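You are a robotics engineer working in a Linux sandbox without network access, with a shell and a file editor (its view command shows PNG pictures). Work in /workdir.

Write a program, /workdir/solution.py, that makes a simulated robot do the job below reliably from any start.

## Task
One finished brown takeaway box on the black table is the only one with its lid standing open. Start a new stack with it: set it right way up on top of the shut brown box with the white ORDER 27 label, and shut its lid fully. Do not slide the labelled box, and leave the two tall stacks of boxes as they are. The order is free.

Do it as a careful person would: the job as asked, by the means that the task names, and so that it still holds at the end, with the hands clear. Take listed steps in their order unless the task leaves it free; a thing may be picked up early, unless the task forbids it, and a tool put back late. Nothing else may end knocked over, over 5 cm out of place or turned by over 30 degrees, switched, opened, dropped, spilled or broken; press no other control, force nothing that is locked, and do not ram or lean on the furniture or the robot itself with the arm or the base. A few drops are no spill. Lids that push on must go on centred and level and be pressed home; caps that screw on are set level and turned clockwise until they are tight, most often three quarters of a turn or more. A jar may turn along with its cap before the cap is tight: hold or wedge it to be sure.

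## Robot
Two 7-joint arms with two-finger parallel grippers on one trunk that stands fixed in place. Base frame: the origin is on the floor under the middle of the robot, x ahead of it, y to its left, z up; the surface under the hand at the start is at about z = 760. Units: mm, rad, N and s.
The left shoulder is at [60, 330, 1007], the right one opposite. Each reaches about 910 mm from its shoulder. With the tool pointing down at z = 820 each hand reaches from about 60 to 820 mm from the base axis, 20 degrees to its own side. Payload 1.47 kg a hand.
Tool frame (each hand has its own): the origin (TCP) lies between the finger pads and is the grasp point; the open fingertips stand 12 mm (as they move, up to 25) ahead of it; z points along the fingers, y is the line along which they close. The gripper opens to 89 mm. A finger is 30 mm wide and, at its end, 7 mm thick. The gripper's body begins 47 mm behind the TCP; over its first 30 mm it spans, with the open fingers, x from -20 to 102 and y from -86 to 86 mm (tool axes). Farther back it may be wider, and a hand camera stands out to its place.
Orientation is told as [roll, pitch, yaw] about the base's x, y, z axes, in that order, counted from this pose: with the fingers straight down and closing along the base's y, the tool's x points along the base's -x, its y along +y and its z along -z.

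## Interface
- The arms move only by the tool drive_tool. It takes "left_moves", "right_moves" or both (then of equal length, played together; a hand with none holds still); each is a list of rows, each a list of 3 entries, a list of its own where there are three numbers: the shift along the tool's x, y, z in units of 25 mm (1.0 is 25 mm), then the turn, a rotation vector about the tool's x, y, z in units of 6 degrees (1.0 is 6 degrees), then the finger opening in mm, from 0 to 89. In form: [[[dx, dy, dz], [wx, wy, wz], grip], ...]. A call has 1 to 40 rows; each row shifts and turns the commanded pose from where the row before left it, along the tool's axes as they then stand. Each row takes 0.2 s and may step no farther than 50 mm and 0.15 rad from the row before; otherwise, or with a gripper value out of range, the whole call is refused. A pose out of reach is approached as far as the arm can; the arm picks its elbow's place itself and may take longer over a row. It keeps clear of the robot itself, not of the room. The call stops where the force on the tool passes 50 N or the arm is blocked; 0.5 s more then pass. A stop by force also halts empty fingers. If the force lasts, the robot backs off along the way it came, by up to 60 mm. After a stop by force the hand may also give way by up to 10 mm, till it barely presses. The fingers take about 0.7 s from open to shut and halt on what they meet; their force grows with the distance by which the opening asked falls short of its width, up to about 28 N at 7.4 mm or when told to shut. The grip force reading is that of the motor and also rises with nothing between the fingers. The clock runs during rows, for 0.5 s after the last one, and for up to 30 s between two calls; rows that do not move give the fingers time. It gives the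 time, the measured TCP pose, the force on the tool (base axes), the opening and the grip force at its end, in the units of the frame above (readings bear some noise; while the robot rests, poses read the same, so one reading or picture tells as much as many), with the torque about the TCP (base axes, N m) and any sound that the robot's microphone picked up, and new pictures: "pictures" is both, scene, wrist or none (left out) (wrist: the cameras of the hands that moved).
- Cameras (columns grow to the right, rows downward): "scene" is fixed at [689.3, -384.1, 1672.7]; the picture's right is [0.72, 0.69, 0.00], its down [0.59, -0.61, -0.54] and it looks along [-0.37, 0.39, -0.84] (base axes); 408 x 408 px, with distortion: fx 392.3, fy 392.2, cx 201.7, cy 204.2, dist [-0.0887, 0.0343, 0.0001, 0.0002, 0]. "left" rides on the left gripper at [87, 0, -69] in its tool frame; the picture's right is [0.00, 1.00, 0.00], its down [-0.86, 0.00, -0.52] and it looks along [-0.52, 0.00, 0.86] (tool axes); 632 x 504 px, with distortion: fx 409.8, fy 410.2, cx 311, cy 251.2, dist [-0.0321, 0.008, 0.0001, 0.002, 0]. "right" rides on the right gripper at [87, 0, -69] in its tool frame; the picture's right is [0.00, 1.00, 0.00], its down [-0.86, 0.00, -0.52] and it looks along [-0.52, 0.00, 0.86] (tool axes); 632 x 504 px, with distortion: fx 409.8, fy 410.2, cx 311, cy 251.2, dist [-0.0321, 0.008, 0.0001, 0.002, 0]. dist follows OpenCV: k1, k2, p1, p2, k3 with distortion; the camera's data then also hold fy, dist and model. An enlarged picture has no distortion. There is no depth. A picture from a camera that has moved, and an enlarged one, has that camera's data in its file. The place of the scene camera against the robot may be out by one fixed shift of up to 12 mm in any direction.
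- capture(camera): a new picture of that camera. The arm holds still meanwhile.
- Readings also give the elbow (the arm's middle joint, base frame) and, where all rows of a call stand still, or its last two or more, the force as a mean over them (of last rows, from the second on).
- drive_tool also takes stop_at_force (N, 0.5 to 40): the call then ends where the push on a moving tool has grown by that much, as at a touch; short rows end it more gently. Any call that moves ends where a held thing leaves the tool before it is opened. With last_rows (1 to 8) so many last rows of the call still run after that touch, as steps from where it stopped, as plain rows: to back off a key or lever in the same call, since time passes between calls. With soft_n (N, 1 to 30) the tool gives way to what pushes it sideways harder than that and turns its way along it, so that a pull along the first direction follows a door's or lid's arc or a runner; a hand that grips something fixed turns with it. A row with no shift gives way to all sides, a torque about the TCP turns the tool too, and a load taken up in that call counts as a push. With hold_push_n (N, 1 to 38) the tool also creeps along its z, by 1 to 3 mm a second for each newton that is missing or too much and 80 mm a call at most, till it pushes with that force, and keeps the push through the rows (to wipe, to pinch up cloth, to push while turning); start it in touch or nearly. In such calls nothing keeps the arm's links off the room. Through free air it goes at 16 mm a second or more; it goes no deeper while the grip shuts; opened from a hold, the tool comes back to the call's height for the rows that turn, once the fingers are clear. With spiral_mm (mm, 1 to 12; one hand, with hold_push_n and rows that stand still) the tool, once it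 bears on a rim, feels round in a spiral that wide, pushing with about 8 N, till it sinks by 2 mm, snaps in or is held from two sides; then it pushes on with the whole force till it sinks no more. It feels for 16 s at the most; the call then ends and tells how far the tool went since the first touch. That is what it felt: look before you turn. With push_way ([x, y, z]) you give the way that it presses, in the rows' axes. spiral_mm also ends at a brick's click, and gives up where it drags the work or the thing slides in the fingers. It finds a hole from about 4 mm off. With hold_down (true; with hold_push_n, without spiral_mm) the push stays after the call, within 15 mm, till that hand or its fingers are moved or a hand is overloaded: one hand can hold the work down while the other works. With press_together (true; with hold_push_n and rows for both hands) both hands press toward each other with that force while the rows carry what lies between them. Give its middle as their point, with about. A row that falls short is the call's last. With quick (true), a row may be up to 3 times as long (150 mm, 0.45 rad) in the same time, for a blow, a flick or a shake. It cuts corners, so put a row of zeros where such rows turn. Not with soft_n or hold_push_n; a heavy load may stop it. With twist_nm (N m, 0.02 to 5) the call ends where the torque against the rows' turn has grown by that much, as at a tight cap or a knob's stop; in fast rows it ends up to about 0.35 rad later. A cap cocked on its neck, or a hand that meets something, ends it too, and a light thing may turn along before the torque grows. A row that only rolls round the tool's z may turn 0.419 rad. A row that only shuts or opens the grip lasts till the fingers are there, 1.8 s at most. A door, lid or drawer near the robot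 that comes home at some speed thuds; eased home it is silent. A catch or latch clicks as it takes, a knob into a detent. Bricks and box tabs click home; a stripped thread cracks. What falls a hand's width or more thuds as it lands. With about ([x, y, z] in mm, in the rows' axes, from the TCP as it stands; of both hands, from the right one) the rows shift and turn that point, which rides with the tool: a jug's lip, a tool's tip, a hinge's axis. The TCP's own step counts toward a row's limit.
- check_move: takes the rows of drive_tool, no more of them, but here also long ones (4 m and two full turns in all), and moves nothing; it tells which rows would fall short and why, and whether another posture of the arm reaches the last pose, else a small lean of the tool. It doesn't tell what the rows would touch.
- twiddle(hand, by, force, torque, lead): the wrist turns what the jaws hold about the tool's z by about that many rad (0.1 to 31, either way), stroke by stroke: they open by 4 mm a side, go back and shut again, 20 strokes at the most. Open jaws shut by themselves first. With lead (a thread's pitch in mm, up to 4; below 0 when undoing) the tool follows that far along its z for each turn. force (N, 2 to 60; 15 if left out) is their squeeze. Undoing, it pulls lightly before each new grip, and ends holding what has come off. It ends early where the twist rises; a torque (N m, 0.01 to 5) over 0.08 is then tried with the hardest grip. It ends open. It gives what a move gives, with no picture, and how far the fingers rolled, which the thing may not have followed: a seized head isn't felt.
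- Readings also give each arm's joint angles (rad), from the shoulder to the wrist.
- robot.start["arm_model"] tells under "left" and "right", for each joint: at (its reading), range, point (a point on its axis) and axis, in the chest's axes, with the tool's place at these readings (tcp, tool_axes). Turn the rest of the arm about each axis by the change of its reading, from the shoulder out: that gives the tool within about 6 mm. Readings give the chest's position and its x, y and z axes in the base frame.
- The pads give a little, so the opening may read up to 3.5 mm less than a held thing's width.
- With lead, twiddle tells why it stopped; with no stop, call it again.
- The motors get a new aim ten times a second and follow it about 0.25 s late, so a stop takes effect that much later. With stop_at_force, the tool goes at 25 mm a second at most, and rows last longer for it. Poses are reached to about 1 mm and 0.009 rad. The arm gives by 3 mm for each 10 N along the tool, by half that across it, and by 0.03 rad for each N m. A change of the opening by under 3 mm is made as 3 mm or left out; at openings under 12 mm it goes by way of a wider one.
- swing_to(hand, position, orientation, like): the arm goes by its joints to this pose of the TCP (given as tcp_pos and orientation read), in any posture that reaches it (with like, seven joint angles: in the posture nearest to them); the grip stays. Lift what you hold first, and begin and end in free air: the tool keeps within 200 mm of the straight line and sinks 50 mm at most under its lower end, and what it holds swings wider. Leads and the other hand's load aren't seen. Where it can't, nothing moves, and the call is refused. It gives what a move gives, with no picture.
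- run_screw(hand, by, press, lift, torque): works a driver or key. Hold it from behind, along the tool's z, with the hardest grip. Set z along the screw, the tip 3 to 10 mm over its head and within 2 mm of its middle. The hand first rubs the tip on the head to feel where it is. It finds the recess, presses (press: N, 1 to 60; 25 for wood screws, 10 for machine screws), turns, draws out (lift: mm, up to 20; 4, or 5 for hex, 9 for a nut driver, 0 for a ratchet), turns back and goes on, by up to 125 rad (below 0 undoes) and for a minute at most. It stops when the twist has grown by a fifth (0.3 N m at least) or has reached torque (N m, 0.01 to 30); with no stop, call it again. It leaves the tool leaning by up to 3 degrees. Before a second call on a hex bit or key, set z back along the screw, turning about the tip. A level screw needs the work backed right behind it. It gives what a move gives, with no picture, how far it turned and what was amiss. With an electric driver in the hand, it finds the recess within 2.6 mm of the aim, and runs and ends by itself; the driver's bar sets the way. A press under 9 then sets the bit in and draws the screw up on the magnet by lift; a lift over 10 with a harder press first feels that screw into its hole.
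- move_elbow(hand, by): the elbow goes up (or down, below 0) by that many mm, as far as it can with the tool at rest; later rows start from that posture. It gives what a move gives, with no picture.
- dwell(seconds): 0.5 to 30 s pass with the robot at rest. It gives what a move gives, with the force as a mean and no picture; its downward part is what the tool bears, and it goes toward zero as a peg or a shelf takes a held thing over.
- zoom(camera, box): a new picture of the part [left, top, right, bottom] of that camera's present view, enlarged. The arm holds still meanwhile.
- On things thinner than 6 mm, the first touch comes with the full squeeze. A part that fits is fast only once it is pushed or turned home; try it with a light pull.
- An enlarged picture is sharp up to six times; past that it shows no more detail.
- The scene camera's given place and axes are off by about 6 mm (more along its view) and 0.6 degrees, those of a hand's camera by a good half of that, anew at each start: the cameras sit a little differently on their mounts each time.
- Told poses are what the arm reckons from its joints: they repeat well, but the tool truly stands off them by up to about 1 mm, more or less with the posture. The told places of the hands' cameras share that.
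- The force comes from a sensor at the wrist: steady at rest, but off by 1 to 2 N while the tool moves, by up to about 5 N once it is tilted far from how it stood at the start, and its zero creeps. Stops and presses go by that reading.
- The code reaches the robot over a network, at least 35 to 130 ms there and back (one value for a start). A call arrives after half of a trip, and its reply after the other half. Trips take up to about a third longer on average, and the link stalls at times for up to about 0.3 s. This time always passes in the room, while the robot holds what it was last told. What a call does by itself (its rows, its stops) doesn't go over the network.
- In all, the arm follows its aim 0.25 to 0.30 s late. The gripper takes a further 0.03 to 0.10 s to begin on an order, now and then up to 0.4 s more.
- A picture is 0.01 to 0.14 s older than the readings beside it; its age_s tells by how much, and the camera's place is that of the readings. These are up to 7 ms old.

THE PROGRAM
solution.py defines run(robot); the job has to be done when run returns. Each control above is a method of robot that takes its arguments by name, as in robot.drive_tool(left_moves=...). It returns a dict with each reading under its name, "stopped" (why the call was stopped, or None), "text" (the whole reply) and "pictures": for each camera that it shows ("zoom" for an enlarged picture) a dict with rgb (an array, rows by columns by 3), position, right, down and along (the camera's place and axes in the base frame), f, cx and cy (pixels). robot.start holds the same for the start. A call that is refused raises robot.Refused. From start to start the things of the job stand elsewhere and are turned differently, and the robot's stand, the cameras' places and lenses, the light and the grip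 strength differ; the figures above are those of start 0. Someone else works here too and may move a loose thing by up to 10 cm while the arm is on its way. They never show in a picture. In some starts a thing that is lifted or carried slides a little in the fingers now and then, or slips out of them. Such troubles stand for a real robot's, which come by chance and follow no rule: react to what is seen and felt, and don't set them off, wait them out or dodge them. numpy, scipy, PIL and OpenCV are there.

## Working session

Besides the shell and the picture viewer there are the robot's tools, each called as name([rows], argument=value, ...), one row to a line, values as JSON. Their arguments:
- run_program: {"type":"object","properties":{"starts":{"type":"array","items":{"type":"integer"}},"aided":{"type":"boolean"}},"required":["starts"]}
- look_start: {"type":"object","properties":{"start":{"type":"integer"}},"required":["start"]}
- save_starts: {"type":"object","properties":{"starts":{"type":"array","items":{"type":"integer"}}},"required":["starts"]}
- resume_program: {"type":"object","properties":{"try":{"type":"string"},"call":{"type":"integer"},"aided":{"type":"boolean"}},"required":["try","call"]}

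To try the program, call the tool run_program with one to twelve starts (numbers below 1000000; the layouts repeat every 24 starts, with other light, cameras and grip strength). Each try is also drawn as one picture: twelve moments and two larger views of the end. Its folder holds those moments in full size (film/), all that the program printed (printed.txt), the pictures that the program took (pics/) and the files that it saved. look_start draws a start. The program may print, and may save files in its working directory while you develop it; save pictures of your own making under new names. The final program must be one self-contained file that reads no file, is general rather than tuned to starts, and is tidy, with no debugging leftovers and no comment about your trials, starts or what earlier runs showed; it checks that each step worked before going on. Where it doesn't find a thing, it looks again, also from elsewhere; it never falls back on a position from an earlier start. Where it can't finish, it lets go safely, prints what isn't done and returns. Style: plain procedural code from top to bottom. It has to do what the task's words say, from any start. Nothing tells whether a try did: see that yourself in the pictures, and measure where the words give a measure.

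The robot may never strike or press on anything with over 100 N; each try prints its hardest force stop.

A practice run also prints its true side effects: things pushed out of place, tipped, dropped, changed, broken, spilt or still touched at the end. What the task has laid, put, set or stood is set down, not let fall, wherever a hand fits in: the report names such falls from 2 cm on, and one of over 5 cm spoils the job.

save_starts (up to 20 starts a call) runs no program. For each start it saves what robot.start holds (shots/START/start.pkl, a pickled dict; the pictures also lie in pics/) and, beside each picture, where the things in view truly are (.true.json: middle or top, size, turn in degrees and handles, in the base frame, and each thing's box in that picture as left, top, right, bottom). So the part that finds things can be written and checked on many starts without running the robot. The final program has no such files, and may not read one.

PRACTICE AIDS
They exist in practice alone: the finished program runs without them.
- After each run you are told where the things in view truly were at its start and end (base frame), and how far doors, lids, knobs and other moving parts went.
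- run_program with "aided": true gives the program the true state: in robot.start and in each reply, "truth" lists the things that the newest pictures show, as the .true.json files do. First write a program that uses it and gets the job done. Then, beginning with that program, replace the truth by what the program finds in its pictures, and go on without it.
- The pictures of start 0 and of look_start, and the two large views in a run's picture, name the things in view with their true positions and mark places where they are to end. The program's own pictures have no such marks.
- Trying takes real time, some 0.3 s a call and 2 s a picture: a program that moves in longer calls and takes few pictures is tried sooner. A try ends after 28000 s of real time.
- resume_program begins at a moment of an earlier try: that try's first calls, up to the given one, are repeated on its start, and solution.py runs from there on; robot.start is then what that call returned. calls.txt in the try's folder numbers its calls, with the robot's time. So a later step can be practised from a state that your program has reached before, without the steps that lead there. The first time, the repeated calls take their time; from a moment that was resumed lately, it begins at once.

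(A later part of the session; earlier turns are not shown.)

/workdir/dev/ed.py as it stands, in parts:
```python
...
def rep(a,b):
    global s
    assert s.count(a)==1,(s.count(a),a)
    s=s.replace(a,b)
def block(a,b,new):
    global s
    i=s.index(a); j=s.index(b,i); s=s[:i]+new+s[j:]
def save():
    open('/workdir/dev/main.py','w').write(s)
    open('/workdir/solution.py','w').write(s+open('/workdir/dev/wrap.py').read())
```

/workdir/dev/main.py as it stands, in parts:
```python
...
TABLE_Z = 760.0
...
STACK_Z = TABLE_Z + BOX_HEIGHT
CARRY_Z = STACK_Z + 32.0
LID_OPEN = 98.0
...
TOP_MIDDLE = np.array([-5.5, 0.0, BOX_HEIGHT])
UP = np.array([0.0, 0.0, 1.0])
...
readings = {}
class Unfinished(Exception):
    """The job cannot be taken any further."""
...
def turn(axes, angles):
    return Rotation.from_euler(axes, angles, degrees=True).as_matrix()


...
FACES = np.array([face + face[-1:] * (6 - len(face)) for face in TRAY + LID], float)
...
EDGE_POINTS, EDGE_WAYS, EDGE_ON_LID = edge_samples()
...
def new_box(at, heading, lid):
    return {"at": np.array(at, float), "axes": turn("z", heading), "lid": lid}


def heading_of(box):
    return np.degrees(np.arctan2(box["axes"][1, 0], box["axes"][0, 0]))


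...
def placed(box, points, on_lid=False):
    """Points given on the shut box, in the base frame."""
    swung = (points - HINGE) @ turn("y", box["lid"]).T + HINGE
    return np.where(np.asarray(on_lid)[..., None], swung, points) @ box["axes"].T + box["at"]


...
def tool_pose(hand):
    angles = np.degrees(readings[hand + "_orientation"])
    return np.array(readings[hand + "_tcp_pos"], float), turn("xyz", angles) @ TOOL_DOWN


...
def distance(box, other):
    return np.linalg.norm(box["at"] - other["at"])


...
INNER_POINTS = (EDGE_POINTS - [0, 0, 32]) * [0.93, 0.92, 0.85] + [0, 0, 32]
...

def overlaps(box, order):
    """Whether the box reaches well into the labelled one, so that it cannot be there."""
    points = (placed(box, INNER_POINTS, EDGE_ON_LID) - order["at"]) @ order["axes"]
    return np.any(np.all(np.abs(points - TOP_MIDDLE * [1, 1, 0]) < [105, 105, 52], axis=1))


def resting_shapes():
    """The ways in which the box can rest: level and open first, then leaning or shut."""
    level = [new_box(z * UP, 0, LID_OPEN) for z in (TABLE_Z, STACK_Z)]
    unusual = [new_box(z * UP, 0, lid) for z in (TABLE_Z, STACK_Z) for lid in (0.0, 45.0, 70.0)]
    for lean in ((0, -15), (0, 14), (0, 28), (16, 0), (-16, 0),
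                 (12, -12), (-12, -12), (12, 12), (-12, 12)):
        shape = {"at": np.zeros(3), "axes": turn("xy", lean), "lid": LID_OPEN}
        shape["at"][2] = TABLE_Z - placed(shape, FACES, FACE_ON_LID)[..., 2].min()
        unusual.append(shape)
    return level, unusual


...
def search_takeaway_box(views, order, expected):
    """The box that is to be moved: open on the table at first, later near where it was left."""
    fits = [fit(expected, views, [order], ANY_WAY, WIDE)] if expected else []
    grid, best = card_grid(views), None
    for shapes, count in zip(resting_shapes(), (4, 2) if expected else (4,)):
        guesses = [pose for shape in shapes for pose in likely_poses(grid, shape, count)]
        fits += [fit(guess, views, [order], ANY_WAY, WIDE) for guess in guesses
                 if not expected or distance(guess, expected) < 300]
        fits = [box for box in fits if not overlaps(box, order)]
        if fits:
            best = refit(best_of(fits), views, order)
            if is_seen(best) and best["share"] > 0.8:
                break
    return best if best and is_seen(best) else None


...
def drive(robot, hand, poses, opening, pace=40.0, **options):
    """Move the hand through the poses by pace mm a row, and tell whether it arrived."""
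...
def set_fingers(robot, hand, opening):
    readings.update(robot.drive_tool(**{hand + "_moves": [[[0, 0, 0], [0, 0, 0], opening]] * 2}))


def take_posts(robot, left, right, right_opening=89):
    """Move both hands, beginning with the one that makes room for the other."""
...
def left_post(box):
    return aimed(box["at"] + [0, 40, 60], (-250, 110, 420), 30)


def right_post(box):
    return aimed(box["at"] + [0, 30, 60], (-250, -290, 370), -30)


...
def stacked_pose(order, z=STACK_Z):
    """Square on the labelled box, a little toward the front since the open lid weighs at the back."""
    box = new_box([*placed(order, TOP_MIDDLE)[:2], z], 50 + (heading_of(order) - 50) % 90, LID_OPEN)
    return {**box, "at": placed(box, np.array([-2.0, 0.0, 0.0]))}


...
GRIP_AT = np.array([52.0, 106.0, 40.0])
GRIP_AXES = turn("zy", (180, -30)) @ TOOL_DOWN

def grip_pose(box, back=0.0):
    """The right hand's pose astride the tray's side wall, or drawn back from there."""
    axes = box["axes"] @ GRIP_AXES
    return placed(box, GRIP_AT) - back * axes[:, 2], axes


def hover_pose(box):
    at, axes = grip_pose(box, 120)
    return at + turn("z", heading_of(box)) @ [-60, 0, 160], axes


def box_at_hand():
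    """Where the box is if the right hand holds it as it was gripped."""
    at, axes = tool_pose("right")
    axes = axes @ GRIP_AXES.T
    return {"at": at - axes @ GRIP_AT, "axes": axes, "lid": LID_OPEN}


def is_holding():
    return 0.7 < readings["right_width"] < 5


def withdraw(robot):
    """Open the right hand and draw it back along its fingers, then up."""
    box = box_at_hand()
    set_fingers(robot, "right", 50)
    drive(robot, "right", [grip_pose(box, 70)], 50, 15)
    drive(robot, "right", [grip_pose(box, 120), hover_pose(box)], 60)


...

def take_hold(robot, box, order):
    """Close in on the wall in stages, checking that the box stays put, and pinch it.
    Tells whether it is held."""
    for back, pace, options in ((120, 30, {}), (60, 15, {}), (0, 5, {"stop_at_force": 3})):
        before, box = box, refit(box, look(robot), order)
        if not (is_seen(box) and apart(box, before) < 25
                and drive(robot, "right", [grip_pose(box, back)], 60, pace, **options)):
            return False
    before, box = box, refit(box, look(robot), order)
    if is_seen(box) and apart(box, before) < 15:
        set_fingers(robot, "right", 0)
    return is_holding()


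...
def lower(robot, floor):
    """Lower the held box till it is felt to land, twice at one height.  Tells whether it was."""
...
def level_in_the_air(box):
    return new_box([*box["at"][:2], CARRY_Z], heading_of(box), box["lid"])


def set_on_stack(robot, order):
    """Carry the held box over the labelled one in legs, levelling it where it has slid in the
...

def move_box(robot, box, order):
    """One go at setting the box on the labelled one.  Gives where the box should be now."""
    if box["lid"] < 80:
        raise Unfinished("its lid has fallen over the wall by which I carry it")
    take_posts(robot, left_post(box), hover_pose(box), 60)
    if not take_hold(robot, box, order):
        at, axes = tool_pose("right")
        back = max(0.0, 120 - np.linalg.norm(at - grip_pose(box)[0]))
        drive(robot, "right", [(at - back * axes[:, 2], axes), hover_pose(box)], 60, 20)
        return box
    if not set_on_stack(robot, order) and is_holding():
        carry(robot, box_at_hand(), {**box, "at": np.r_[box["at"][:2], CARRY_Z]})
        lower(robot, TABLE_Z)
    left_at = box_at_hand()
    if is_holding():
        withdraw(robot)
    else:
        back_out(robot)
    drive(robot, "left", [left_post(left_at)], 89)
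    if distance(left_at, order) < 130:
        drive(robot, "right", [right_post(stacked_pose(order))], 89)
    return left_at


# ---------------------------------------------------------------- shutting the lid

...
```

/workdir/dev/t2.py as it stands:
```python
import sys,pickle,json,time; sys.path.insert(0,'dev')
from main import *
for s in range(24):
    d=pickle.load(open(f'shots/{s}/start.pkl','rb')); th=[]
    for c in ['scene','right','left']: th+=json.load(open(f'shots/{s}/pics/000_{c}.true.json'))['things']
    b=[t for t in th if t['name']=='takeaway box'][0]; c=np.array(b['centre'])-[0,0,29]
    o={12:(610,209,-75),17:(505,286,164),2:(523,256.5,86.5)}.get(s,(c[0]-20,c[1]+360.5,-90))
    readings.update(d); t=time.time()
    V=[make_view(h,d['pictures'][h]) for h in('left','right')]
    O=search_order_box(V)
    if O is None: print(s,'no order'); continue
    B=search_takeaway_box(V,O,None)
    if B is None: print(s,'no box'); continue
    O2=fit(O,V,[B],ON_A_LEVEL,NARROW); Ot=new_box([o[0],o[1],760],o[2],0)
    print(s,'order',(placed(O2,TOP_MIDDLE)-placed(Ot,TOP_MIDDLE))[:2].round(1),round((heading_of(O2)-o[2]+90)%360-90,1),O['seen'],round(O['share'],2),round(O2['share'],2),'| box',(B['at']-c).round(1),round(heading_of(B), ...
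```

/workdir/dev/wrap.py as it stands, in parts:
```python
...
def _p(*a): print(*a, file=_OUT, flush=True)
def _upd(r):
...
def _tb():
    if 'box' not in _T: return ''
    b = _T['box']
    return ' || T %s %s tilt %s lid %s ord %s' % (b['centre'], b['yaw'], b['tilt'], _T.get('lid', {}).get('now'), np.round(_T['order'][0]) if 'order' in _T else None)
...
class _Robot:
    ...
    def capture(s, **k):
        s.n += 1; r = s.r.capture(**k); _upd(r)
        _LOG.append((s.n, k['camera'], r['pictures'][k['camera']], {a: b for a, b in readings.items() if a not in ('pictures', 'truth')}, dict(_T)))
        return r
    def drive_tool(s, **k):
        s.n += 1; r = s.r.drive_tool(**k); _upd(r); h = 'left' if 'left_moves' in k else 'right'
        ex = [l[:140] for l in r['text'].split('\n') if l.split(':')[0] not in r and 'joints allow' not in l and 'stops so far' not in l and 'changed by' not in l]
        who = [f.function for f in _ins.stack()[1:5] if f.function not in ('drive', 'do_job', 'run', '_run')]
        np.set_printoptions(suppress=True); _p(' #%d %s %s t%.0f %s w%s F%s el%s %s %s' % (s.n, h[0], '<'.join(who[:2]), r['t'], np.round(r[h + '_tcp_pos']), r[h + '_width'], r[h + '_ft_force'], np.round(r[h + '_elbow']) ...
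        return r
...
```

```bash
cd /workdir; cat dev/ed.py dev/wrap.py dev/drops.py dev/mk.sh dev/lg.sh dev/mont.py; ls runs; ls runs/013_start10 runs/013_start10/film; ls runs/013_start10/pics | head -80
```

```text
s=open('/workdir/dev/main.py').read()
def rep(a,b):
    global s
    assert s.count(a)==1,(s.count(a),a)
    s=s.replace(a,b)
def block(a,b,new):
    global s
    i=s.index(a); j=s.index(b,i); s=s[:i]+new+s[j:]
def save():
    open('/workdir/dev/main.py','w').write(s)
    open('/workdir/solution.py','w').write(s+open('/workdir/dev/wrap.py').read())


# ======================================================== development logging
import pickle as _pk, time as _tm, inspect as _ins
_LOG = []; _T = {}; _OUT = open('log.txt', 'w')
def _p(*a): print(*a, file=_OUT, flush=True)
def _upd(r):
    for t in r.get('truth') or []:
        if t['name'] == 'takeaway box' and t['centre'][1] < 600: _T['box'] = t
        if t['name'] == 'order box': _T['order'] = (np.array(t['centre'][:2]), t['yaw'])
        if t['name'] == 'box lid':
            if t['now'] == 0 and t['pivot'][2] < 763 and t['centre'][1] < 560 and t['centre'][0] > 300:
                p = np.array(t['pivot'][:2]); u = p - t['handles'][0][:2]; u /= np.linalg.norm(u)
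                _T['order'] = (p - 117 * u, np.degrees(np.arctan2(u[1], u[0])))
            elif t['centre'][1] < 600 and t['centre'][0] > 300 and t['centre'][2] > 760: _T['lid'] = t
def _tb():
    if 'box' not in _T: return ''
    b = _T['box']
    return ' || T %s %s tilt %s lid %s ord %s' % (b['centre'], b['yaw'], b['tilt'], _T.get('lid', {}).get('now'), np.round(_T['order'][0]) if 'order' in _T else None)
def _fb(b):
    if not isinstance(b, dict): return str(b)
    return '%s h%.1f t%.1f l%.1f n%s s%.2f' % (np.round(placed(b, np.array([0, 0, 29.])), 1), heading_of(b), tilt_of(b), b['lid'], b.get('seen'), b.get('share', 0))
class _Robot:
    def __init__(s, r): s.r = r; s.start = r.start; s.Refused = r.Refused; s.n = 0; _upd(r.start)
    def capture(s, **k):
        s.n += 1; r = s.r.capture(**k); _upd(r)
        _LOG.append((s.n, k['camera'], r['pictures'][k['camera']], {a: b for a, b in readings.items() if a not in ('pictures', 'truth')}, dict(_T)))
        return r
    def drive_tool(s, **k):
        s.n += 1; r = s.r.drive_tool(**k); _upd(r); h = 'left' if 'left_moves' in k else 'right'
        ex = [l[:140] for l in r['text'].split('\n') if l.split(':')[0] not in r and 'joints allow' not in l and 'stops so far' not in l and 'changed by' not in l]
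        who = [f.function for f in _ins.stack()[1:5] if f.function not in ('drive', 'do_job', 'run', '_run')]
        np.set_printoptions(suppress=True); _p(' #%d %s %s t%.0f %s w%s F%s el%s %s %s' % (s.n, h[0], '<'.join(who[:2]), r['t'], np.round(r[h + '_tcp_pos']), r[h + '_width'], r[h + '_ft_force'], np.round(r[h + '_elbow']), (r['stopped'] or '')[15:75], ex or ''))
        return r
    def __getattr__(s, a): return getattr(s.r, a)
def _logged(name, only=None):
    f = globals()[name]
    def g(*a, **k):
        t = _tm.process_time(); r = f(*a, **k); who = _ins.stack()[1].function
        if only is None or who in only:
            _p('%s<%s: %s (%.1fs)%s' % (name, who, _fb(r), _tm.process_time() - t, _tb()))
        return r
    globals()[name] = g
for _n in ('search_order_box', 'search_takeaway_box', 'track_order_box'): _logged(_n)
_logged('refit', ('take_hold', 'shut_lid')); _logged('fit', ('set_on_stack', 'held_box'))
_run = run
def run(robot):
    try: _run(_Robot(robot))
    finally: _pk.dump(_LOG, open('log.pkl', 'wb'))

# ---- experiment: let go at set distances short of the labelled box, then recover
ATTEMPTS = 30
_DROPS = []
_sos = set_on_stack
def set_on_stack(robot, order):
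    if not _DROPS: return _sos(robot, order)
    d, side, yaw = _DROPS.pop(0)
    box = box_at_hand()
    carry(robot, box, {**box, "at": box["at"] + 25 * UP})
    carry(robot, box_at_hand(), level_in_the_air(box))
    goal = new_box([order['at'][0] + side, order['at'][1] - d, CARRY_Z], 90 + yaw, LID_OPEN)
    drive(robot, "left", [left_post({"at": np.r_[goal["at"][:2], TABLE_Z]})], 89)
    carry(robot, box_at_hand(), goal)
    if is_holding():
        _p('=== DROP', d, side, yaw)
        set_fingers(robot, 'right', 12); set_fingers(robot, 'right', 0)
    return False
cat dev/main.py dev/wrap.py dev/drops.py > solution.py; echo "_DROPS += $1" >> solution.py
#!/bin/bash
# lg.sh run [from] [to]: compact log
sed -n "${2:-1},${3:-999}p" runs/$1/log.txt | sed -E 's/ el\[[^]]*\]//; s/\.0,/,/g; s/\.0\]/]/g; s/ +/ /g; s/\(right hand\): the //; s/\([0-9.]+s\)//; s/set_on_stack/SOS/g; s/take_hold/TH/g; s/move_box/MB/g; s/track_order_box/ord/; s/search_takeaway_box/SEARCH/; s/force on the tool changed.*/TOUCH/' | cut -c1-170
import sys,cv2,numpy as np
n=int(sys.argv[1]); w=int(sys.argv[2]); fs=sys.argv[3:]
h=int(w*0.8)
ims=[]
for f in fs:
    im=cv2.imread(f); s=min(w/im.shape[1],h/im.shape[0]); im=cv2.resize(im,None,fx=s,fy=s,interpolation=cv2.INTER_AREA)
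    c=np.zeros((h,w,3),np.uint8); c[:im.shape[0],:im.shape[1]]=im[:h,:w]
    cv2.putText(c,f.split('/')[-1][:-4] if not f.startswith('runs') else f.split('/')[1][4:]+' '+f.split('/')[-1][:-4],(4,16),0,0.5,(0,255,255),1); ims.append(c)
while len(ims)%n: ims.append(ims[0]*0)
cv2.imwrite('/workdir/dev/v.png',np.vstack([np.hstack(ims[i:i+n]) for i in range(0,len(ims),n)]))
002_start1
004_start0
005_start0
006_start0
007_start10
007_start12
007_start15
007_start17
007_start2
007_start20
008_start10
008_start12
008_start17
008_start20
009_start0
009_start12
009_start2
010_start0
010_start15
010_start2
010_start20
011_start12
011_start2
011_start26
011_start36
012_start0
012_start10
013_start0
013_start10
runs/013_start10:
calls.txt
film
film.png
log.pkl
log.txt
pics
printed.txt
solution.py

runs/013_start10/film:
00_0s.png
01_19s.png
02_36s.png
03_48s.png
04_64s.png
05_88s.png
06_105s.png
07_124s.png
08_146s.png
09_163s.png
10_191s.png
11_221s.png
000_left.json
000_left.png
000_right.json
000_right.png
000_scene.json
000_scene.png
001_left.json
001_left.png
002_right.json
002_right.png
006_left.json
006_left.png
007_right.json
007_right.png
009_left.json
009_left.png
010_right.json
010_right.png
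012_left.json
012_left.png
013_right.json
013_right.png
016_left.json
016_left.png
017_right.json
017_right.png
020_left.json
020_left.png
021_right.json
021_right.png
024_left.json
024_left.png
025_right.json
025_right.png
027_left.json
027_left.png
028_right.json
028_right.png
031_left.json
031_left.png
032_right.json
032_right.png
047_left.json
047_left.png
048_right.json
048_right.png
052_left.json
052_left.png
053_right.json
053_right.png
055_left.json
055_left.png
056_right.json
056_right.png
059_left.json
059_left.png
060_right.json
060_right.png
062_left.json
062_left.png
063_right.json
063_right.png
078_left.json
078_left.png
079_right.json
079_right.png
083_left.json
083_left.png
084_right.json
084_right.png
086_left.json
086_left.png
087_right.json
087_right.png
091_left.json
091_left.png
092_right.json
092_right.png
094_left.json
094_left.png
```

```bash
cd /workdir; bash dev/lg.sh 013_start10 1 70
```

```text
search_order_box<survey: [550.6 278.3 789. ] h-89.9 t0.0 l0.0 n158 s0.94  || T [570, -81, 789] 90.0 tilt 0 lid 98.0 ord None
SEARCH<survey: [570. -81.9 789. ] h90.0 t0.0 l98.0 n315 s1.00  || T [570, -81, 789] 90.0 tilt 0 lid 98.0 ord None
ord<survey: [550.6 278.4 789. ] h-89.9 t0.0 l0.0 n157 s1.00  || T [570, -81, 789] 90.0 tilt 0 lid 98.0 ord None
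 #3 r take_posts<MB t4 [ 464. -150. 1064.] w60.0 F[0.3, 0.3, -0.2] 
 #4 l take_posts<MB t6 [ 404. 62. 1166.] w88.7 F[0.6, 0.2, -0.3] 
refit<TH: [569.1 -81.6 789. ] h89.9 t0.0 l98.0 n280 s0.99  || T [570, -81, 789] 90.0 tilt 0 lid 98.0 ord [550. 280.]
 #7 r TH<MB t8 [463. -90. 904.] w60.0 F[-0.1, -0.1, -0.4] 
refit<TH: [568.8 -82. 789. ] h89.9 t0.0 l98.0 n174 s0.99  || T [570, -81, 789] 90.0 tilt 0 lid 98.0 ord [550. 280.]
 #10 r TH<MB t10 [463. -60. 852.] w60.0 F[0.2, 0.1, -0.2] 
refit<TH: [654.8 -48.6 789. ] h111.3 t0.0 l98.0 n148 s1.00  || T [656, -47, 789] 111.0 tilt 0 lid 98.0 ord [550. 280.]
 #13 r MB t14 [ 463. -150. 1063.] w60.0 F[0.1, 0.1, -0.3] 
SEARCH<survey: [655.3 -48.5 789. ] h111.4 t0.0 l98.0 n232 s1.00  || T [656, -47, 789] 111.0 tilt 0 lid 98.0 ord [550. 280.]
ord<survey: [553. 277. 789.] h-90.7 t0.0 l0.0 n31 s0.97  || T [656, -47, 789] 111.0 tilt 0 lid 98.0 ord [550. 280.]
 #16 l take_posts<MB t16 [ 490. 96. 1167.] w88.7 F[0.2, -0.1, 0.4] 
 #17 r take_posts<MB t17 [ 582. -149. 1065.] w60.0 F[1.1, 0, 0.1] 
refit<TH: [654.7 -48.5 789. ] h111.1 t0.0 l98.0 n233 s0.99  || T [656, -47, 789] 111.0 tilt 0 lid 98.0 ord [550. 280.]
 #20 r TH<MB t20 [558. -94. 904.] w60.0 F[0.8, -0.5, 0.4] 
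refit<TH: [654.7 -48.9 789. ] h111.0 t0.0 l98.0 n140 s1.00  || T [656, -47, 789] 111.0 tilt 0 lid 98.0 ord [550. 280.]
 #23 r TH<MB t21 [548. -66. 852.] w60.0 F[0.8, 0.2, 0] 
refit<TH: [654.7 -48.8 789. ] h111.0 t0.0 l98.0 n126 s1.00  || T [656, -47, 789] 111.0 tilt 0 lid 98.0 ord [550. 280.]
 #26 r TH<MB t25 [536. -38. 799.] w60.0 F[0.3, 0, -0.1] 
refit<TH: [654.8 -48.8 789. ] h110.9 t0.0 l98.0 n115 s1.00  || T [656, -47, 789] 111.0 tilt 0 lid 98.0 ord [550. 280.]
 #29 r set_fingers<TH t27 [536. -38. 800.] w2.0 F[0.3, 0.5, 0] 
 #30 r carry<SOS t28 [537. -39. 824.] w2.0 F[0.2, 0.1, -1.2] 
 #31 r carry<SOS t30 [537. -39. 896.] w2.0 F[0.4, 0.2, -1.1] 
 #32 l SOS<MB t32 [ 397. 121. 1167.] w88.7 F[-0.1, -0.3, 0.5] 
 #33 r carry<SOS t35 [456. 29. 896.] w2.0 F[0.3, 0.2, -0.9] 
=== DROP 300 10 0
 #34 r set_fingers<SOS t36 [457. 29. 896.] w11.9 F[0.1, 0, -0.1] 
 #35 r set_fingers<SOS t38 [457. 29. 896.] w0.0 F[0.1, 0.1, -0.2] 
 #36 r set_fingers<back_out t39 [457. 29. 896.] w49.9 F[0.2, 0, -0.1] 
 #37 r back_out<MB t42 [ 456. -101. 911.] w49.9 F[0.5, 0.2, -0.1] 
 #38 r back_out<MB t44 [ 456. -101. 1111.] w60.0 F[0.1, 0, 0] 
 #39 l MB t46 [ 396. 120. 1263.] w88.7 F[-0.2, -0.3, 0] 
SEARCH<survey: [561.5 -20.4 789. ] h90.6 t0.0 l98.0 n299 s1.00  || T [564, -19, 789] 91.0 tilt 0 lid 98.0 ord [550. 281.]
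search_order_box<ord: None  || T [564, -19, 789] 91.0 tilt 0 lid 98.0 ord [550. 281.]
ord<survey: None  || T [564, -19, 789] 91.0 tilt 0 lid 98.0 ord [550. 281.]
 #42 l take_posts<MB t48 [ 396. 124. 1168.] w88.7 F[-0.3, 0, 0.2] 
 #43 r take_posts<MB t49 [ 457. -90. 1064.] w60.0 F[0, 0, -0.2] 
refit<TH: [562.1 -20.1 789. ] h90.6 t0.0 l98.0 n287 s1.00  || T [564, -19, 789] 91.0 tilt 0 lid 98.0 ord [550. 281.]
 #46 r TH<MB t51 [456. -28. 904.] w60.0 F[0.2, 0, -0.2] 
refit<TH: [562.2 -20.4 789. ] h90.5 t0.0 l98.0 n154 s1.00  || T [564, -19, 789] 91.0 tilt 0 lid 98.0 ord [550. 281.]
 #49 r TH<MB t53 [456. 0. 853.] w60.0 F[0.5, 0, -0.4] 
refit<TH: [562.3 -20.4 789. ] h90.6 t0.0 l98.0 n139 s1.00  || T [564, -19, 789] 91.0 tilt 0 lid 98.0 ord [550. 281.]
 #52 r TH<MB t57 [455. 31. 800.] w60.0 F[0.2, 0, 0] 
refit<TH: [562.4 -20.4 789. ] h90.5 t0.0 l98.0 n134 s0.99  || T [564, -19, 789] 91.0 tilt 0 lid 98.0 ord [550. 281.]
 #55 r set_fingers<TH t59 [455. 31. 800.] w2.0 F[0.4, -0.5, 0.2] 
 #56 r carry<SOS t60 [455. 31. 824.] w2.0 F[0.3, 0.1, -0.8] 
 #57 r carry<SOS t62 [454. 31. 896.] w2.0 F[0.1, 0.1, -1.4] 
 #58 l SOS<MB t63 [ 396. 135. 1168.] w88.7 F[0, 0, 0.5] 
 #59 r carry<SOS t64 [458. 45. 897.] w2.0 F[0.4, -0.2, -1] 
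=== DROP 285 10 0
 #60 r set_fingers<SOS t66 [458. 45. 897.] w11.9 F[0.4, -0.1, -0.3] 
 #61 r set_fingers<SOS t67 [458. 45. 897.] w0.0 F[0.5, -0.1, -0.2] 
 #62 r set_fingers<back_out t68 [458. 45. 897.] w50.5 F[0.5, -0.1, -0.2] 
 #63 r back_out<MB t71 [457. -86. 911.] w50.5 F[-0.2, 0.4, -1.2] 
 #64 r back_out<MB t73 [ 458. -86. 1111.] w60.3 F[0.2, -0.2, -1.3] 
 #65 l MB t74 [ 397. 136. 1263.] w88.7 F[0.1, -0.4, 0.1] 
SEARCH<survey: [ 639.4 -194.1 868.9] h147.2 t42.4 l104.4 n63 s0.66  || T [483, -100, 960] 117.0 tilt 36 lid 98.0 ord [550. 281.]
ord<survey: [549.7 277.8 789. ] h-90.1 t0.0 l0.0 n108 s0.99  || T [483, -100, 960] 117.0 tilt 36 lid 98.0 ord [550. 281.]
 #68 r take_posts<MB t80 [ 591. -229. 1150.] w60.3 F[0, -0.1, -0.5] 
 #69 l take_posts<MB t83 [ 480. -68. 1256.] w88.7 F[-0.1, -0.2, 0.1] 
refit<TH: [ 652.3 -238.6 883.8] h148.2 t37.8 l99.4 n24 s0.22  || T [612, -174, 948] 163.0 tilt 38 lid 98.0 ord [550. 281.]
 #72 r MB t84 [ 591. -229. 1150.] w60.3 F[0, 0.5, -0.7] 
SEARCH<survey: [ 643.1 -140.9 842. ] h178.8 t3.9 l96.8 n77 s0.80  || T [613, -175, 948] 163.0 tilt 38 lid 98.0 ord [550. 281.]
search_order_box<ord: None  || T [613, -175, 948] 163.0 tilt 38 lid 98.0 ord [550. 281.]
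ord<survey: None  || T [613, -175, 948] 163.0 tilt 38 lid 98.0 ord [550. 281.]
 #75 l take_posts<MB t88 [ 477. 0. 1219.] w88.7 F[-0.3, -0.3, 0] 
 #76 r take_posts<MB t89 [ 599. -229. 1148.] w60.3 F[0.9, 0.4, -1.1] 
refit<TH: [ 639.6 -150.3 838.7] h-177.9 t6.1 l96.7 n31 s0.74  || T [612, -173, 949] 166.0 tilt 38 lid 98.0 ord [550. 281.]
```

View /workdir/runs/013_start10/film.png

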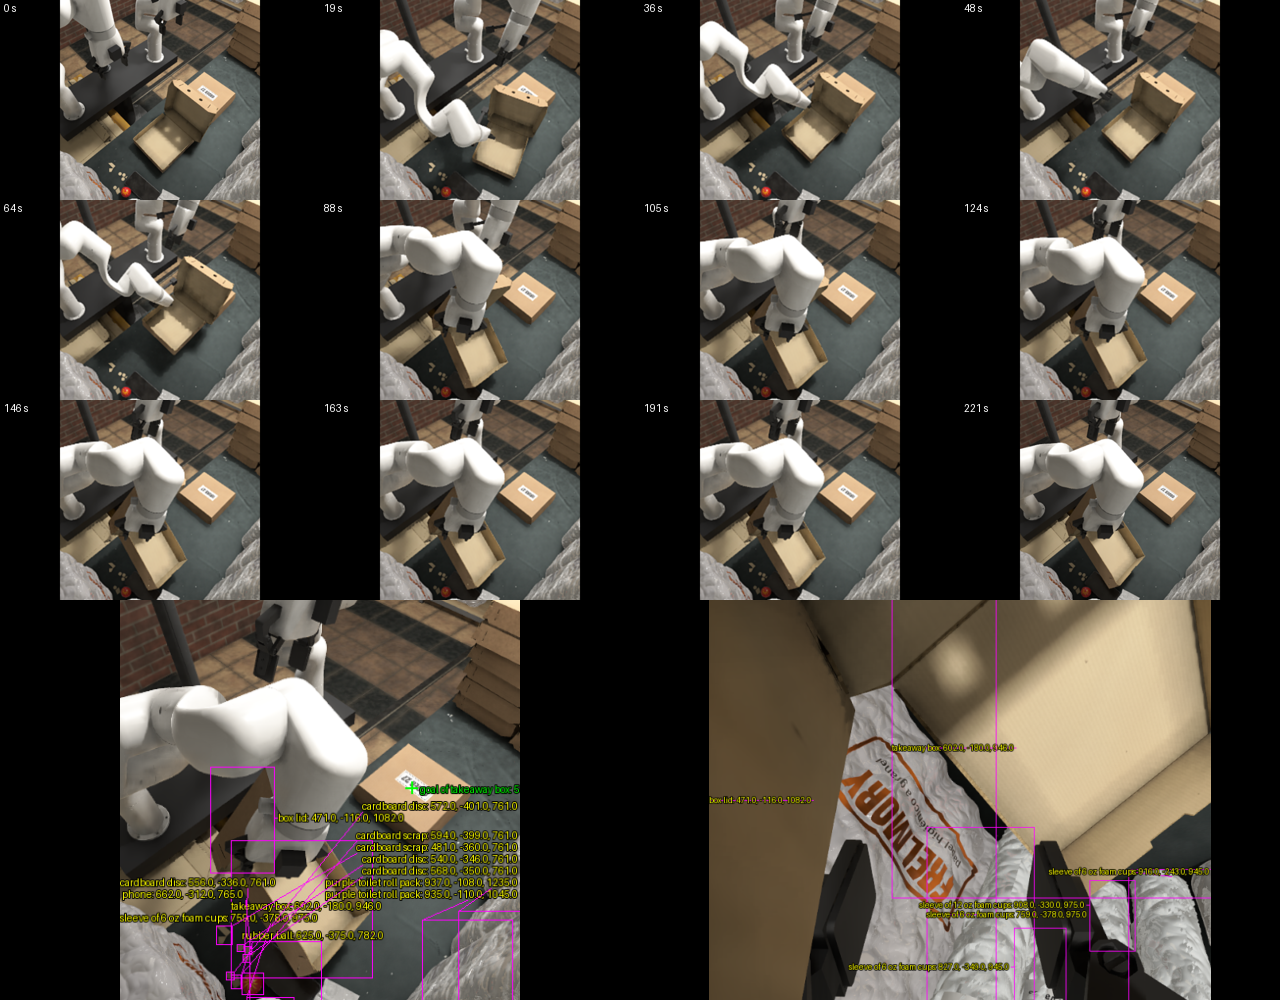

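```bash
cd /workdir; sed -n 55,68p runs/013_start10/calls.txt | cut -c1-200; cat > solution.py <<'EOF'
import numpy as np, cv2
def run(robot):
    r = robot.start
    print(r['right_tcp_pos'], r['right_width'], r['right_ft_force'])
    for t in r.get('truth') or []:
        if t['name'] in ('takeaway box','box lid') and t['centre'][1] < 400: print(t)
    a = robot.capture(camera='left')['pictures']['left']['rgb']
    b = robot.capture(camera='right')['pictures']['right']['rgb']
    c = robot.zoom(camera='scene', box=[130,110,330,310])['pictures']['zoom']['rgb']
    c = cv2.resize(c,(504,504))
    cv2.imwrite('m.png', np.hstack([a,b,c])[...,::-1])
EOF
```

```text
55 58.6 s drive_tool
56 59.9 s drive_tool
57 62.2 s drive_tool
58 63.1 s drive_tool
59 64.2 s drive_tool
60 65.5 s drive_tool
61 66.7 s drive_tool
62 68.2 s drive_tool
63 70.7 s drive_tool
64 73.2 s drive_tool
65 74.5 s drive_tool
66 74.6 s capture
67 74.8 s capture
68 80.4 s drive_tool
```

resume_program(try="013_start10", call=62, aided=true)

```text
start 10: the program ran to its end; ended at 69 s after 3 calls; force stops 0; side effects: near box was dropped, not set down; takeaway box was let fall 9 cm into its place; picture: runs/014_start10/film.png
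truly, at the start (base frame, mm): takeaway box middle [570.0, -81.0, 789.0], turned 90.0 degrees; box lid middle [570.0, 100.0, 874.0], turned to 98.0 degrees (shut 0.0, open 98.0)
truly, at the end (base frame, mm): takeaway box middle [561.0, -3.0, 806.0], turned 91.0 degrees; order box middle [550.0, 281.0, 789.0], turned -90.0 degrees; box lid middle [559.0, 119.0, 925.0], turned to 78.0 degrees (shut 0.0, open 98.0); box lid middle [550.0, 285.0, 808.0], turned to -0.0 degrees (shut 0.0, open 98.0); cardboard disc middle [556.0, -336.0, 761.0], turned -90.0 degrees; cardboard scrap middle [572.0, -332.0, 761.0], turned -90.0 degrees; cardboard disc middle [540.0, -346.0, 761.0], turned -90.0 degrees; cardboard scrap middle [481.0, -360.0, 761.0], turned -90.0 degrees; phone middle [662.0, -312.0, 765.0], turned -83.0 degrees; cardboard disc middle [568.0, -350.0, 761.0], turned -90.0 degrees; tray right corner tab middle [325.0, -293.0, 645.0], turned to -0.1 degrees (shut 90.0, open 0.0); tray right corner tab middle [323.0, -273.0, 619.0], turned to 0.3 degrees (shut 90.0, open 0.0); tray right corner tab middle [327.0, -278.0, 621.0], turned to 0.3 degrees (shut 90.0, open 0.0); tray right corner tab middle [324.0, -292.0, 639.0], turned to -0.0 degrees (shut 90.0, open 0.0); tray right corner tab middle [329.0, -277.0, 617.0], turned to 0.3 degrees (shut 90.0, open 0.0); tray right corner tab middle [324.0, -281.0, 623.0], turned to 0.3 degrees (shut 90.0, open 0.0)
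truly, parts that move: box lid turns from 0 (shut) to 98 (open) degrees: 98 at the start, 98 to 98 on the way, 98 at the end; box lid turns from 0 (shut) to 98 (open) degrees: 98 at the start, 98 to 98 on the way, 98 at the end; box lid turns from 0 (shut) to 98 (open) degrees: -0 at the start, -0 to -0 on the way, -0 at the end; tray right corner tab turns from 90 (shut) to 0 (open) degrees: -0.1 at the start, -0.1 to -0.1 on the way, -0.1 at the end; tray right corner tab turns from 90 (shut) to 0 (open) degrees: -0 at the start, -0 to -0 on the way, -0 at the end; tray right corner tab turns from 90 (shut) to 0 (open) degrees: -0 at the start, -0 to -0 on the way, -0 at the end; tray right corner tab turns from 90 (shut) to 0 (open) degrees: 0.3 at the start, 0.3 to 0.3 on the way, 0.3 at the end; tray right corner tab turns from 90 (shut) to 0 (open) degrees: -0 at the start, -0 to -0 on the way, -0 at the end
[457.4, 44.6, 896.4] 50.5 [0.5, -0.1, -0.2]
{'name': 'takeaway box', 'centre': [561.0, -3.0, 806.0], 'size': [234.0, 219.0, 58.0], 'yaw': 91.0, 'tilt': 8, 'foot_top_z': [760.0, 852.0]}
{'name': 'box lid', 'centre': [559.0, 119.0, 925.0], 'handles': [[559.0, 43.0, 1029.0]], 'moves': 'turns', 'axis': [-1.0, -0.01, -0.01], 'pivot': [560.0, 117.0, 795.0], 'now': 78.0, 'shut_open': [0.0, 98.0]}
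{'name': 'box lid', 'centre': [550.0, 285.0, 808.0], 'handles': [[550.0, 408.0, 773.0]], 'moves': 'turns', 'axis': [1.0, 0.0, 0.0], 'pivot': [550.0, 164.0, 761.0], 'now': -0.0, 'shut_open': [0.0, 98.0]}
```

View /workdir/runs/014_start10/m.png

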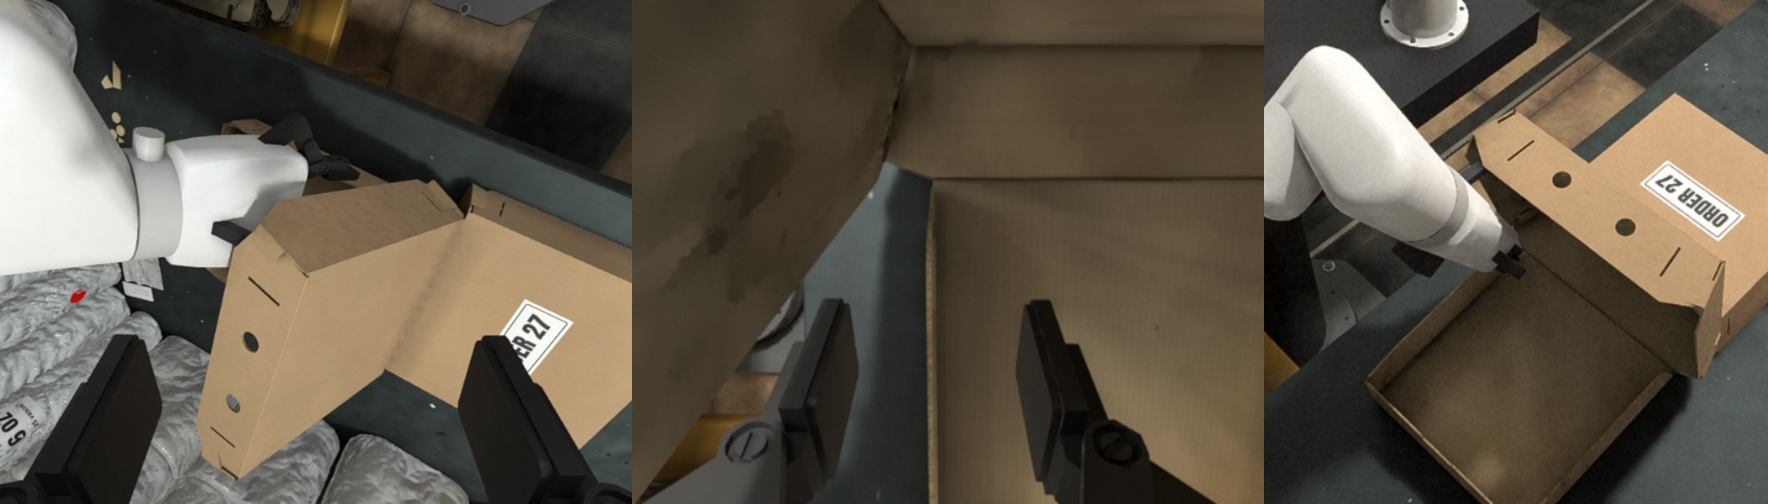

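```bash
cd /workdir; cat > /tmp/e.py <<'EOF'
import sys; sys.path.insert(0,'dev')
from ed import *
block('def grip_pose(', 'def box_at_hand', '''def grip_pose(box, back=0.0):
    """The right hand's pose astride the tray's side wall, or drawn back from there on a slope
    that keeps its camera clear of the lid."""
    return placed(box, GRIP_AT + back * np.array([-0.66, 0.0, 0.75])), box["axes"] @ GRIP_AXES


def hover_pose(box):
    at, axes = grip_pose(box, 120)
    return at + turn("z", heading_of(box)) @ [-40, 0, 175], axes


''')
block('def withdraw(', 'def take_hold', '''def let_go(robot):
    """Open the right hand and take it away.  A box that has slipped out may lean its lid over
    the hand's camera, so the hand dips and goes toward the tray's front before it rises."""
    at, axes = tool_pose("right")
    front = turn("z", heading_of(box_at_hand())) @ [-1, 0, 0]
    low = np.r_[at[:2], min(at[2], STACK_Z + GRIP_AT[2])]
    set_fingers(robot, "right", 55)
    drive(robot, "right", [(low, axes)], 55, 5, stop_at_force=3)
    low = tool_pose("right")[0] + 3 * UP
    drive(robot, "right", [(low + 120 * front, axes), (low + 135 * front + 30 * UP, axes)], 55, 12)
    drive(robot, "right", [(low + 135 * front + 230 * UP, axes)], 60, 30)


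''')
block('def move_box(', '# ---------------------------------------------------------------- shutting', '''def put_back(robot, box, order):
    """Set the held box on the table where it was taken from, but clear of the labelled one."""
    at = box["at"] - box["axes"][:, 0] * max(0.0, 320 - distance(box, order))
    carry(robot, box_at_hand(), level_in_the_air({**box, "at": at}))
    lower(robot, TABLE_Z)


def move_box(robot, box, order):
    """One go at setting the box on the labelled one.  Gives where the box should be now."""
    if box["lid"] < 70:
        raise Unfinished("its lid has fallen over the wall by which I carry it")
    take_posts(robot, left_post(box), hover_pose(box), 60)
    if not take_hold(robot, box, order):
        back = max(120.0, np.linalg.norm(tool_pose("right")[0] - grip_pose(box)[0]))
        drive(robot, "right", [grip_pose(box, back), hover_pose(box)], 60, 20)
        return box
    if not set_on_stack(robot, order) and is_holding():
        put_back(robot, box, order)
    left_at = box_at_hand()
    let_go(robot)
    drive(robot, "left", [left_post(left_at)], 89)
    if distance(left_at, order) < 130:
        drive(robot, "right", [right_post(stacked_pose(order))], 89)
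    return left_at


''')
block('def overlaps(', 'def resting_shapes', '''def can_rest(box, order):
    """Whether the box stands on the table or the stack without reaching into the labelled one."""
    lowest = placed(box, FACES[0])[:, 2].min()
    points = (placed(box, INNER_POINTS, EDGE_ON_LID) - order["at"]) @ order["axes"]
    inside = np.all(np.abs(points - TOP_MIDDLE * [1, 1, 0]) < [105, 105, 52], axis=1)
    return min(abs(lowest - TABLE_Z), abs(lowest - STACK_Z)) < 30 and not inside.any()


''')
rep('if not overlaps(box, order)]','if can_rest(box, order)]')
rep('''            withdraw(robot)
        print''','''            let_go(robot)
        print''')
save()
EOF
python /tmp/e.py; grep -n "withdraw\|back_out\|overlaps" dev/main.py
cat > dev/drops.py <<'EOF'

# ---- experiment: let the box slip at set distances short of the labelled box, then recover
ATTEMPTS = 30
_DROPS = []
_carry = carry
def carry(robot, box, goal, pace=10.0, **options):
    if _DROPS and is_holding() and 'order' in _T and abs(goal['at'][2] - CARRY_Z) < 1:
        d, side, yaw = _DROPS[0]
        o = _T['order'][0]
        if np.linalg.norm(goal['at'][:2] - o) < d:
            _DROPS.pop(0)
            mid = new_box([o[0] + side, o[1] - d - 30, CARRY_Z], 90 + yaw, LID_OPEN)
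            at0, ax0 = tool_pose('right'); off = (at0 - box['at']) @ box['axes']; rel = box['axes'].T @ ax0
            _carry(robot, box, mid)
            if not is_holding(): return
            _p('=== DROP', d, side, yaw)
            at, axes = tool_pose('right'); st = (axes.T @ np.array([0, 10., 0]) / 25).tolist()
            readings.update(robot.drive_tool(right_moves=[[st, [0, 0, 0], g] for g in (0, 0, 12, 12)]))
            set_fingers(robot, 'right', 0)
            _upd(robot.r.capture(camera='scene')); _p('    fell', _tb(), _T['lid']['handles'])
            at, axes = tool_pose('right'); a = axes @ rel.T
            box = {**box, 'at': at - a @ off, 'axes': a}
    return _carry(robot, box, goal, pace, **options)
EOF
sh dev/mk.sh "[(292,10,0),(283,10,0),(268,10,0),(252,5,0),(236,5,0),(220,0,0),(205,0,0),(185,0,0),(120,0,0)]"; python dev/t2.py 2>&1 | tail -3
```

```text
21 order [-2.2 -0.8] 0.2 180 0.99 1.0 | box [-2.6 -0.9  0. ] 90.0 0.0 98.0 362 0.99 t 0.7
22 order [-1.5  1.8] 0.6 139 0.99 1.0 | box [ 1.4  2.5 -0. ] 90.2 0.0 98.0 295 0.99 t 0.7
23 order [ 2.1 -2.8] -0.0 164 1.0 1.0 | box [ 1.2 -1.   0. ] 89.9 0.0 98.0 301 1.0 t 0.7
```

run_program(starts=[0,10], aided=true)

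```text
start 0: the program ran to its end; ended at 1444 s after 1055 calls; force stops 0; side effects: order box was pushed out of place; picture: runs/015_start0/film.png
truly, at the start (base frame, mm): takeaway box middle [470.0, -131.0, 789.0], turned 90.0 degrees; box lid middle [470.0, 50.0, 874.0], turned to 98.0 degrees (shut 0.0, open 98.0)
truly, at the end (base frame, mm): takeaway box middle [499.0, -70.0, 789.0], turned 84.0 degrees; box lid middle [518.0, 109.0, 874.0], turned to 98.0 degrees (shut 0.0, open 98.0); cardboard disc middle [456.0, -386.0, 761.0], turned -90.0 degrees; cardboard disc middle [440.0, -396.0, 761.0], turned -90.0 degrees; cardboard scrap middle [381.0, -410.0, 761.0], turned -90.0 degrees; cardboard disc middle [468.0, -400.0, 761.0], turned -90.0 degrees; phone middle [562.0, -362.0, 765.0], turned -83.0 degrees; sleeve of 6 oz foam cups middle [659.0, -428.0, 975.0], turned -90.0 degrees; rubber ball middle [525.0, -425.0, 782.0], turned -138.0 degrees; cardboard disc middle [472.0, -451.0, 761.0], turned -90.0 degrees; cardboard scrap middle [494.0, -449.0, 761.0], turned -90.0 degrees; sleeve of 6 oz foam cups middle [727.0, -399.0, 945.0], turned -90.0 degrees; clear plastic wrapper middle [680.0, -323.0, 764.0], its own corners [[627.0, -295.0, 761.0], [652.0, -375.0, 766.0], [732.0, -349.0, 767.0], [707.0, -267.0, 761.0]], 87% lying open
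truly, parts that move: box lid turns from 0 (shut) to 98 (open) degrees: 98 at the start, 84.3 to 98 on the way, 98 at the end; box lid turns from 0 (shut) to 98 (open) degrees: 98 at the start, 98 to 98 on the way, 98 at the end; box lid turns from 0 (shut) to 98 (open) degrees: -0 at the start, -0 to -0 on the way, -0 at the end; tray right corner tab turns from 90 (shut) to 0 (open) degrees: -0.1 at the start, -0.1 to -0.1 on the way, -0.1 at the end; tray right corner tab turns from 90 (shut) to 0 (open) degrees: -0 at the start, -0 to -0 on the way, -0 at the end; tray right corner tab turns from 90 (shut) to 0 (open) degrees: -0 at the start, -0 to -0 on the way, -0 at the end; tray right corner tab turns from 90 (shut) to 0 (open) degrees: -0 at the start, -0 to -0 on the way, -0 at the end; tray right corner tab turns from 90 (shut) to 0 (open) degrees: 0.3 at the start, 0.3 to 0.3 on the way, 0.3 at the end
Not done: the box is not stacked and shut; it is not on the stack

start 10: the program ran to its end; ended at 1810 s after 1778 calls; force stops 0; side effects: order box was pushed out of place; picture: runs/015_start10/film.png
truly, at the start (base frame, mm): takeaway box middle [570.0, -81.0, 789.0], turned 90.0 degrees; box lid middle [570.0, 100.0, 874.0], turned to 98.0 degrees (shut 0.0, open 98.0)
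truly, at the end (base frame, mm): takeaway box middle [525.0, 9.0, 789.0], turned 82.0 degrees; box lid middle [549.0, 188.0, 874.0], turned to 98.0 degrees (shut 0.0, open 98.0); cardboard scrap middle [481.0, -360.0, 761.0], turned -90.0 degrees; cardboard disc middle [556.0, -336.0, 761.0], turned -90.0 degrees; cardboard disc middle [540.0, -346.0, 761.0], turned -90.0 degrees; cardboard disc middle [568.0, -350.0, 761.0], turned -90.0 degrees; phone middle [662.0, -312.0, 765.0], turned -83.0 degrees
truly, parts that move: box lid turns from 0 (shut) to 98 (open) degrees: 98 at the start, 85.3 to 98 on the way, 98 at the end; box lid turns from 0 (shut) to 98 (open) degrees: 98 at the start, 98 to 98 on the way, 98 at the end; box lid turns from 0 (shut) to 98 (open) degrees: -0 at the start, -0 to -0 on the way, -0 at the end; tray right corner tab turns from 90 (shut) to 0 (open) degrees: -0.1 at the start, -0.1 to -0.1 on the way, -0.1 at the end; tray right corner tab turns from 90 (shut) to 0 (open) degrees: -0 at the start, -0 to -0 on the way, -0 at the end; tray right corner tab turns from 90 (shut) to 0 (open) degrees: -0 at the start, -0 to -0 on the way, -0 at the end; tray right corner tab turns from 90 (shut) to 0 (open) degrees: -0 at the start, -0 to -0 on the way, -0 at the end; tray right corner tab turns from 90 (shut) to 0 (open) degrees: 0.3 at the start, 0.3 to 0.3 on the way, 0.3 at the end
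Not done: the box is not stacked and shut; it is not on the stack
```

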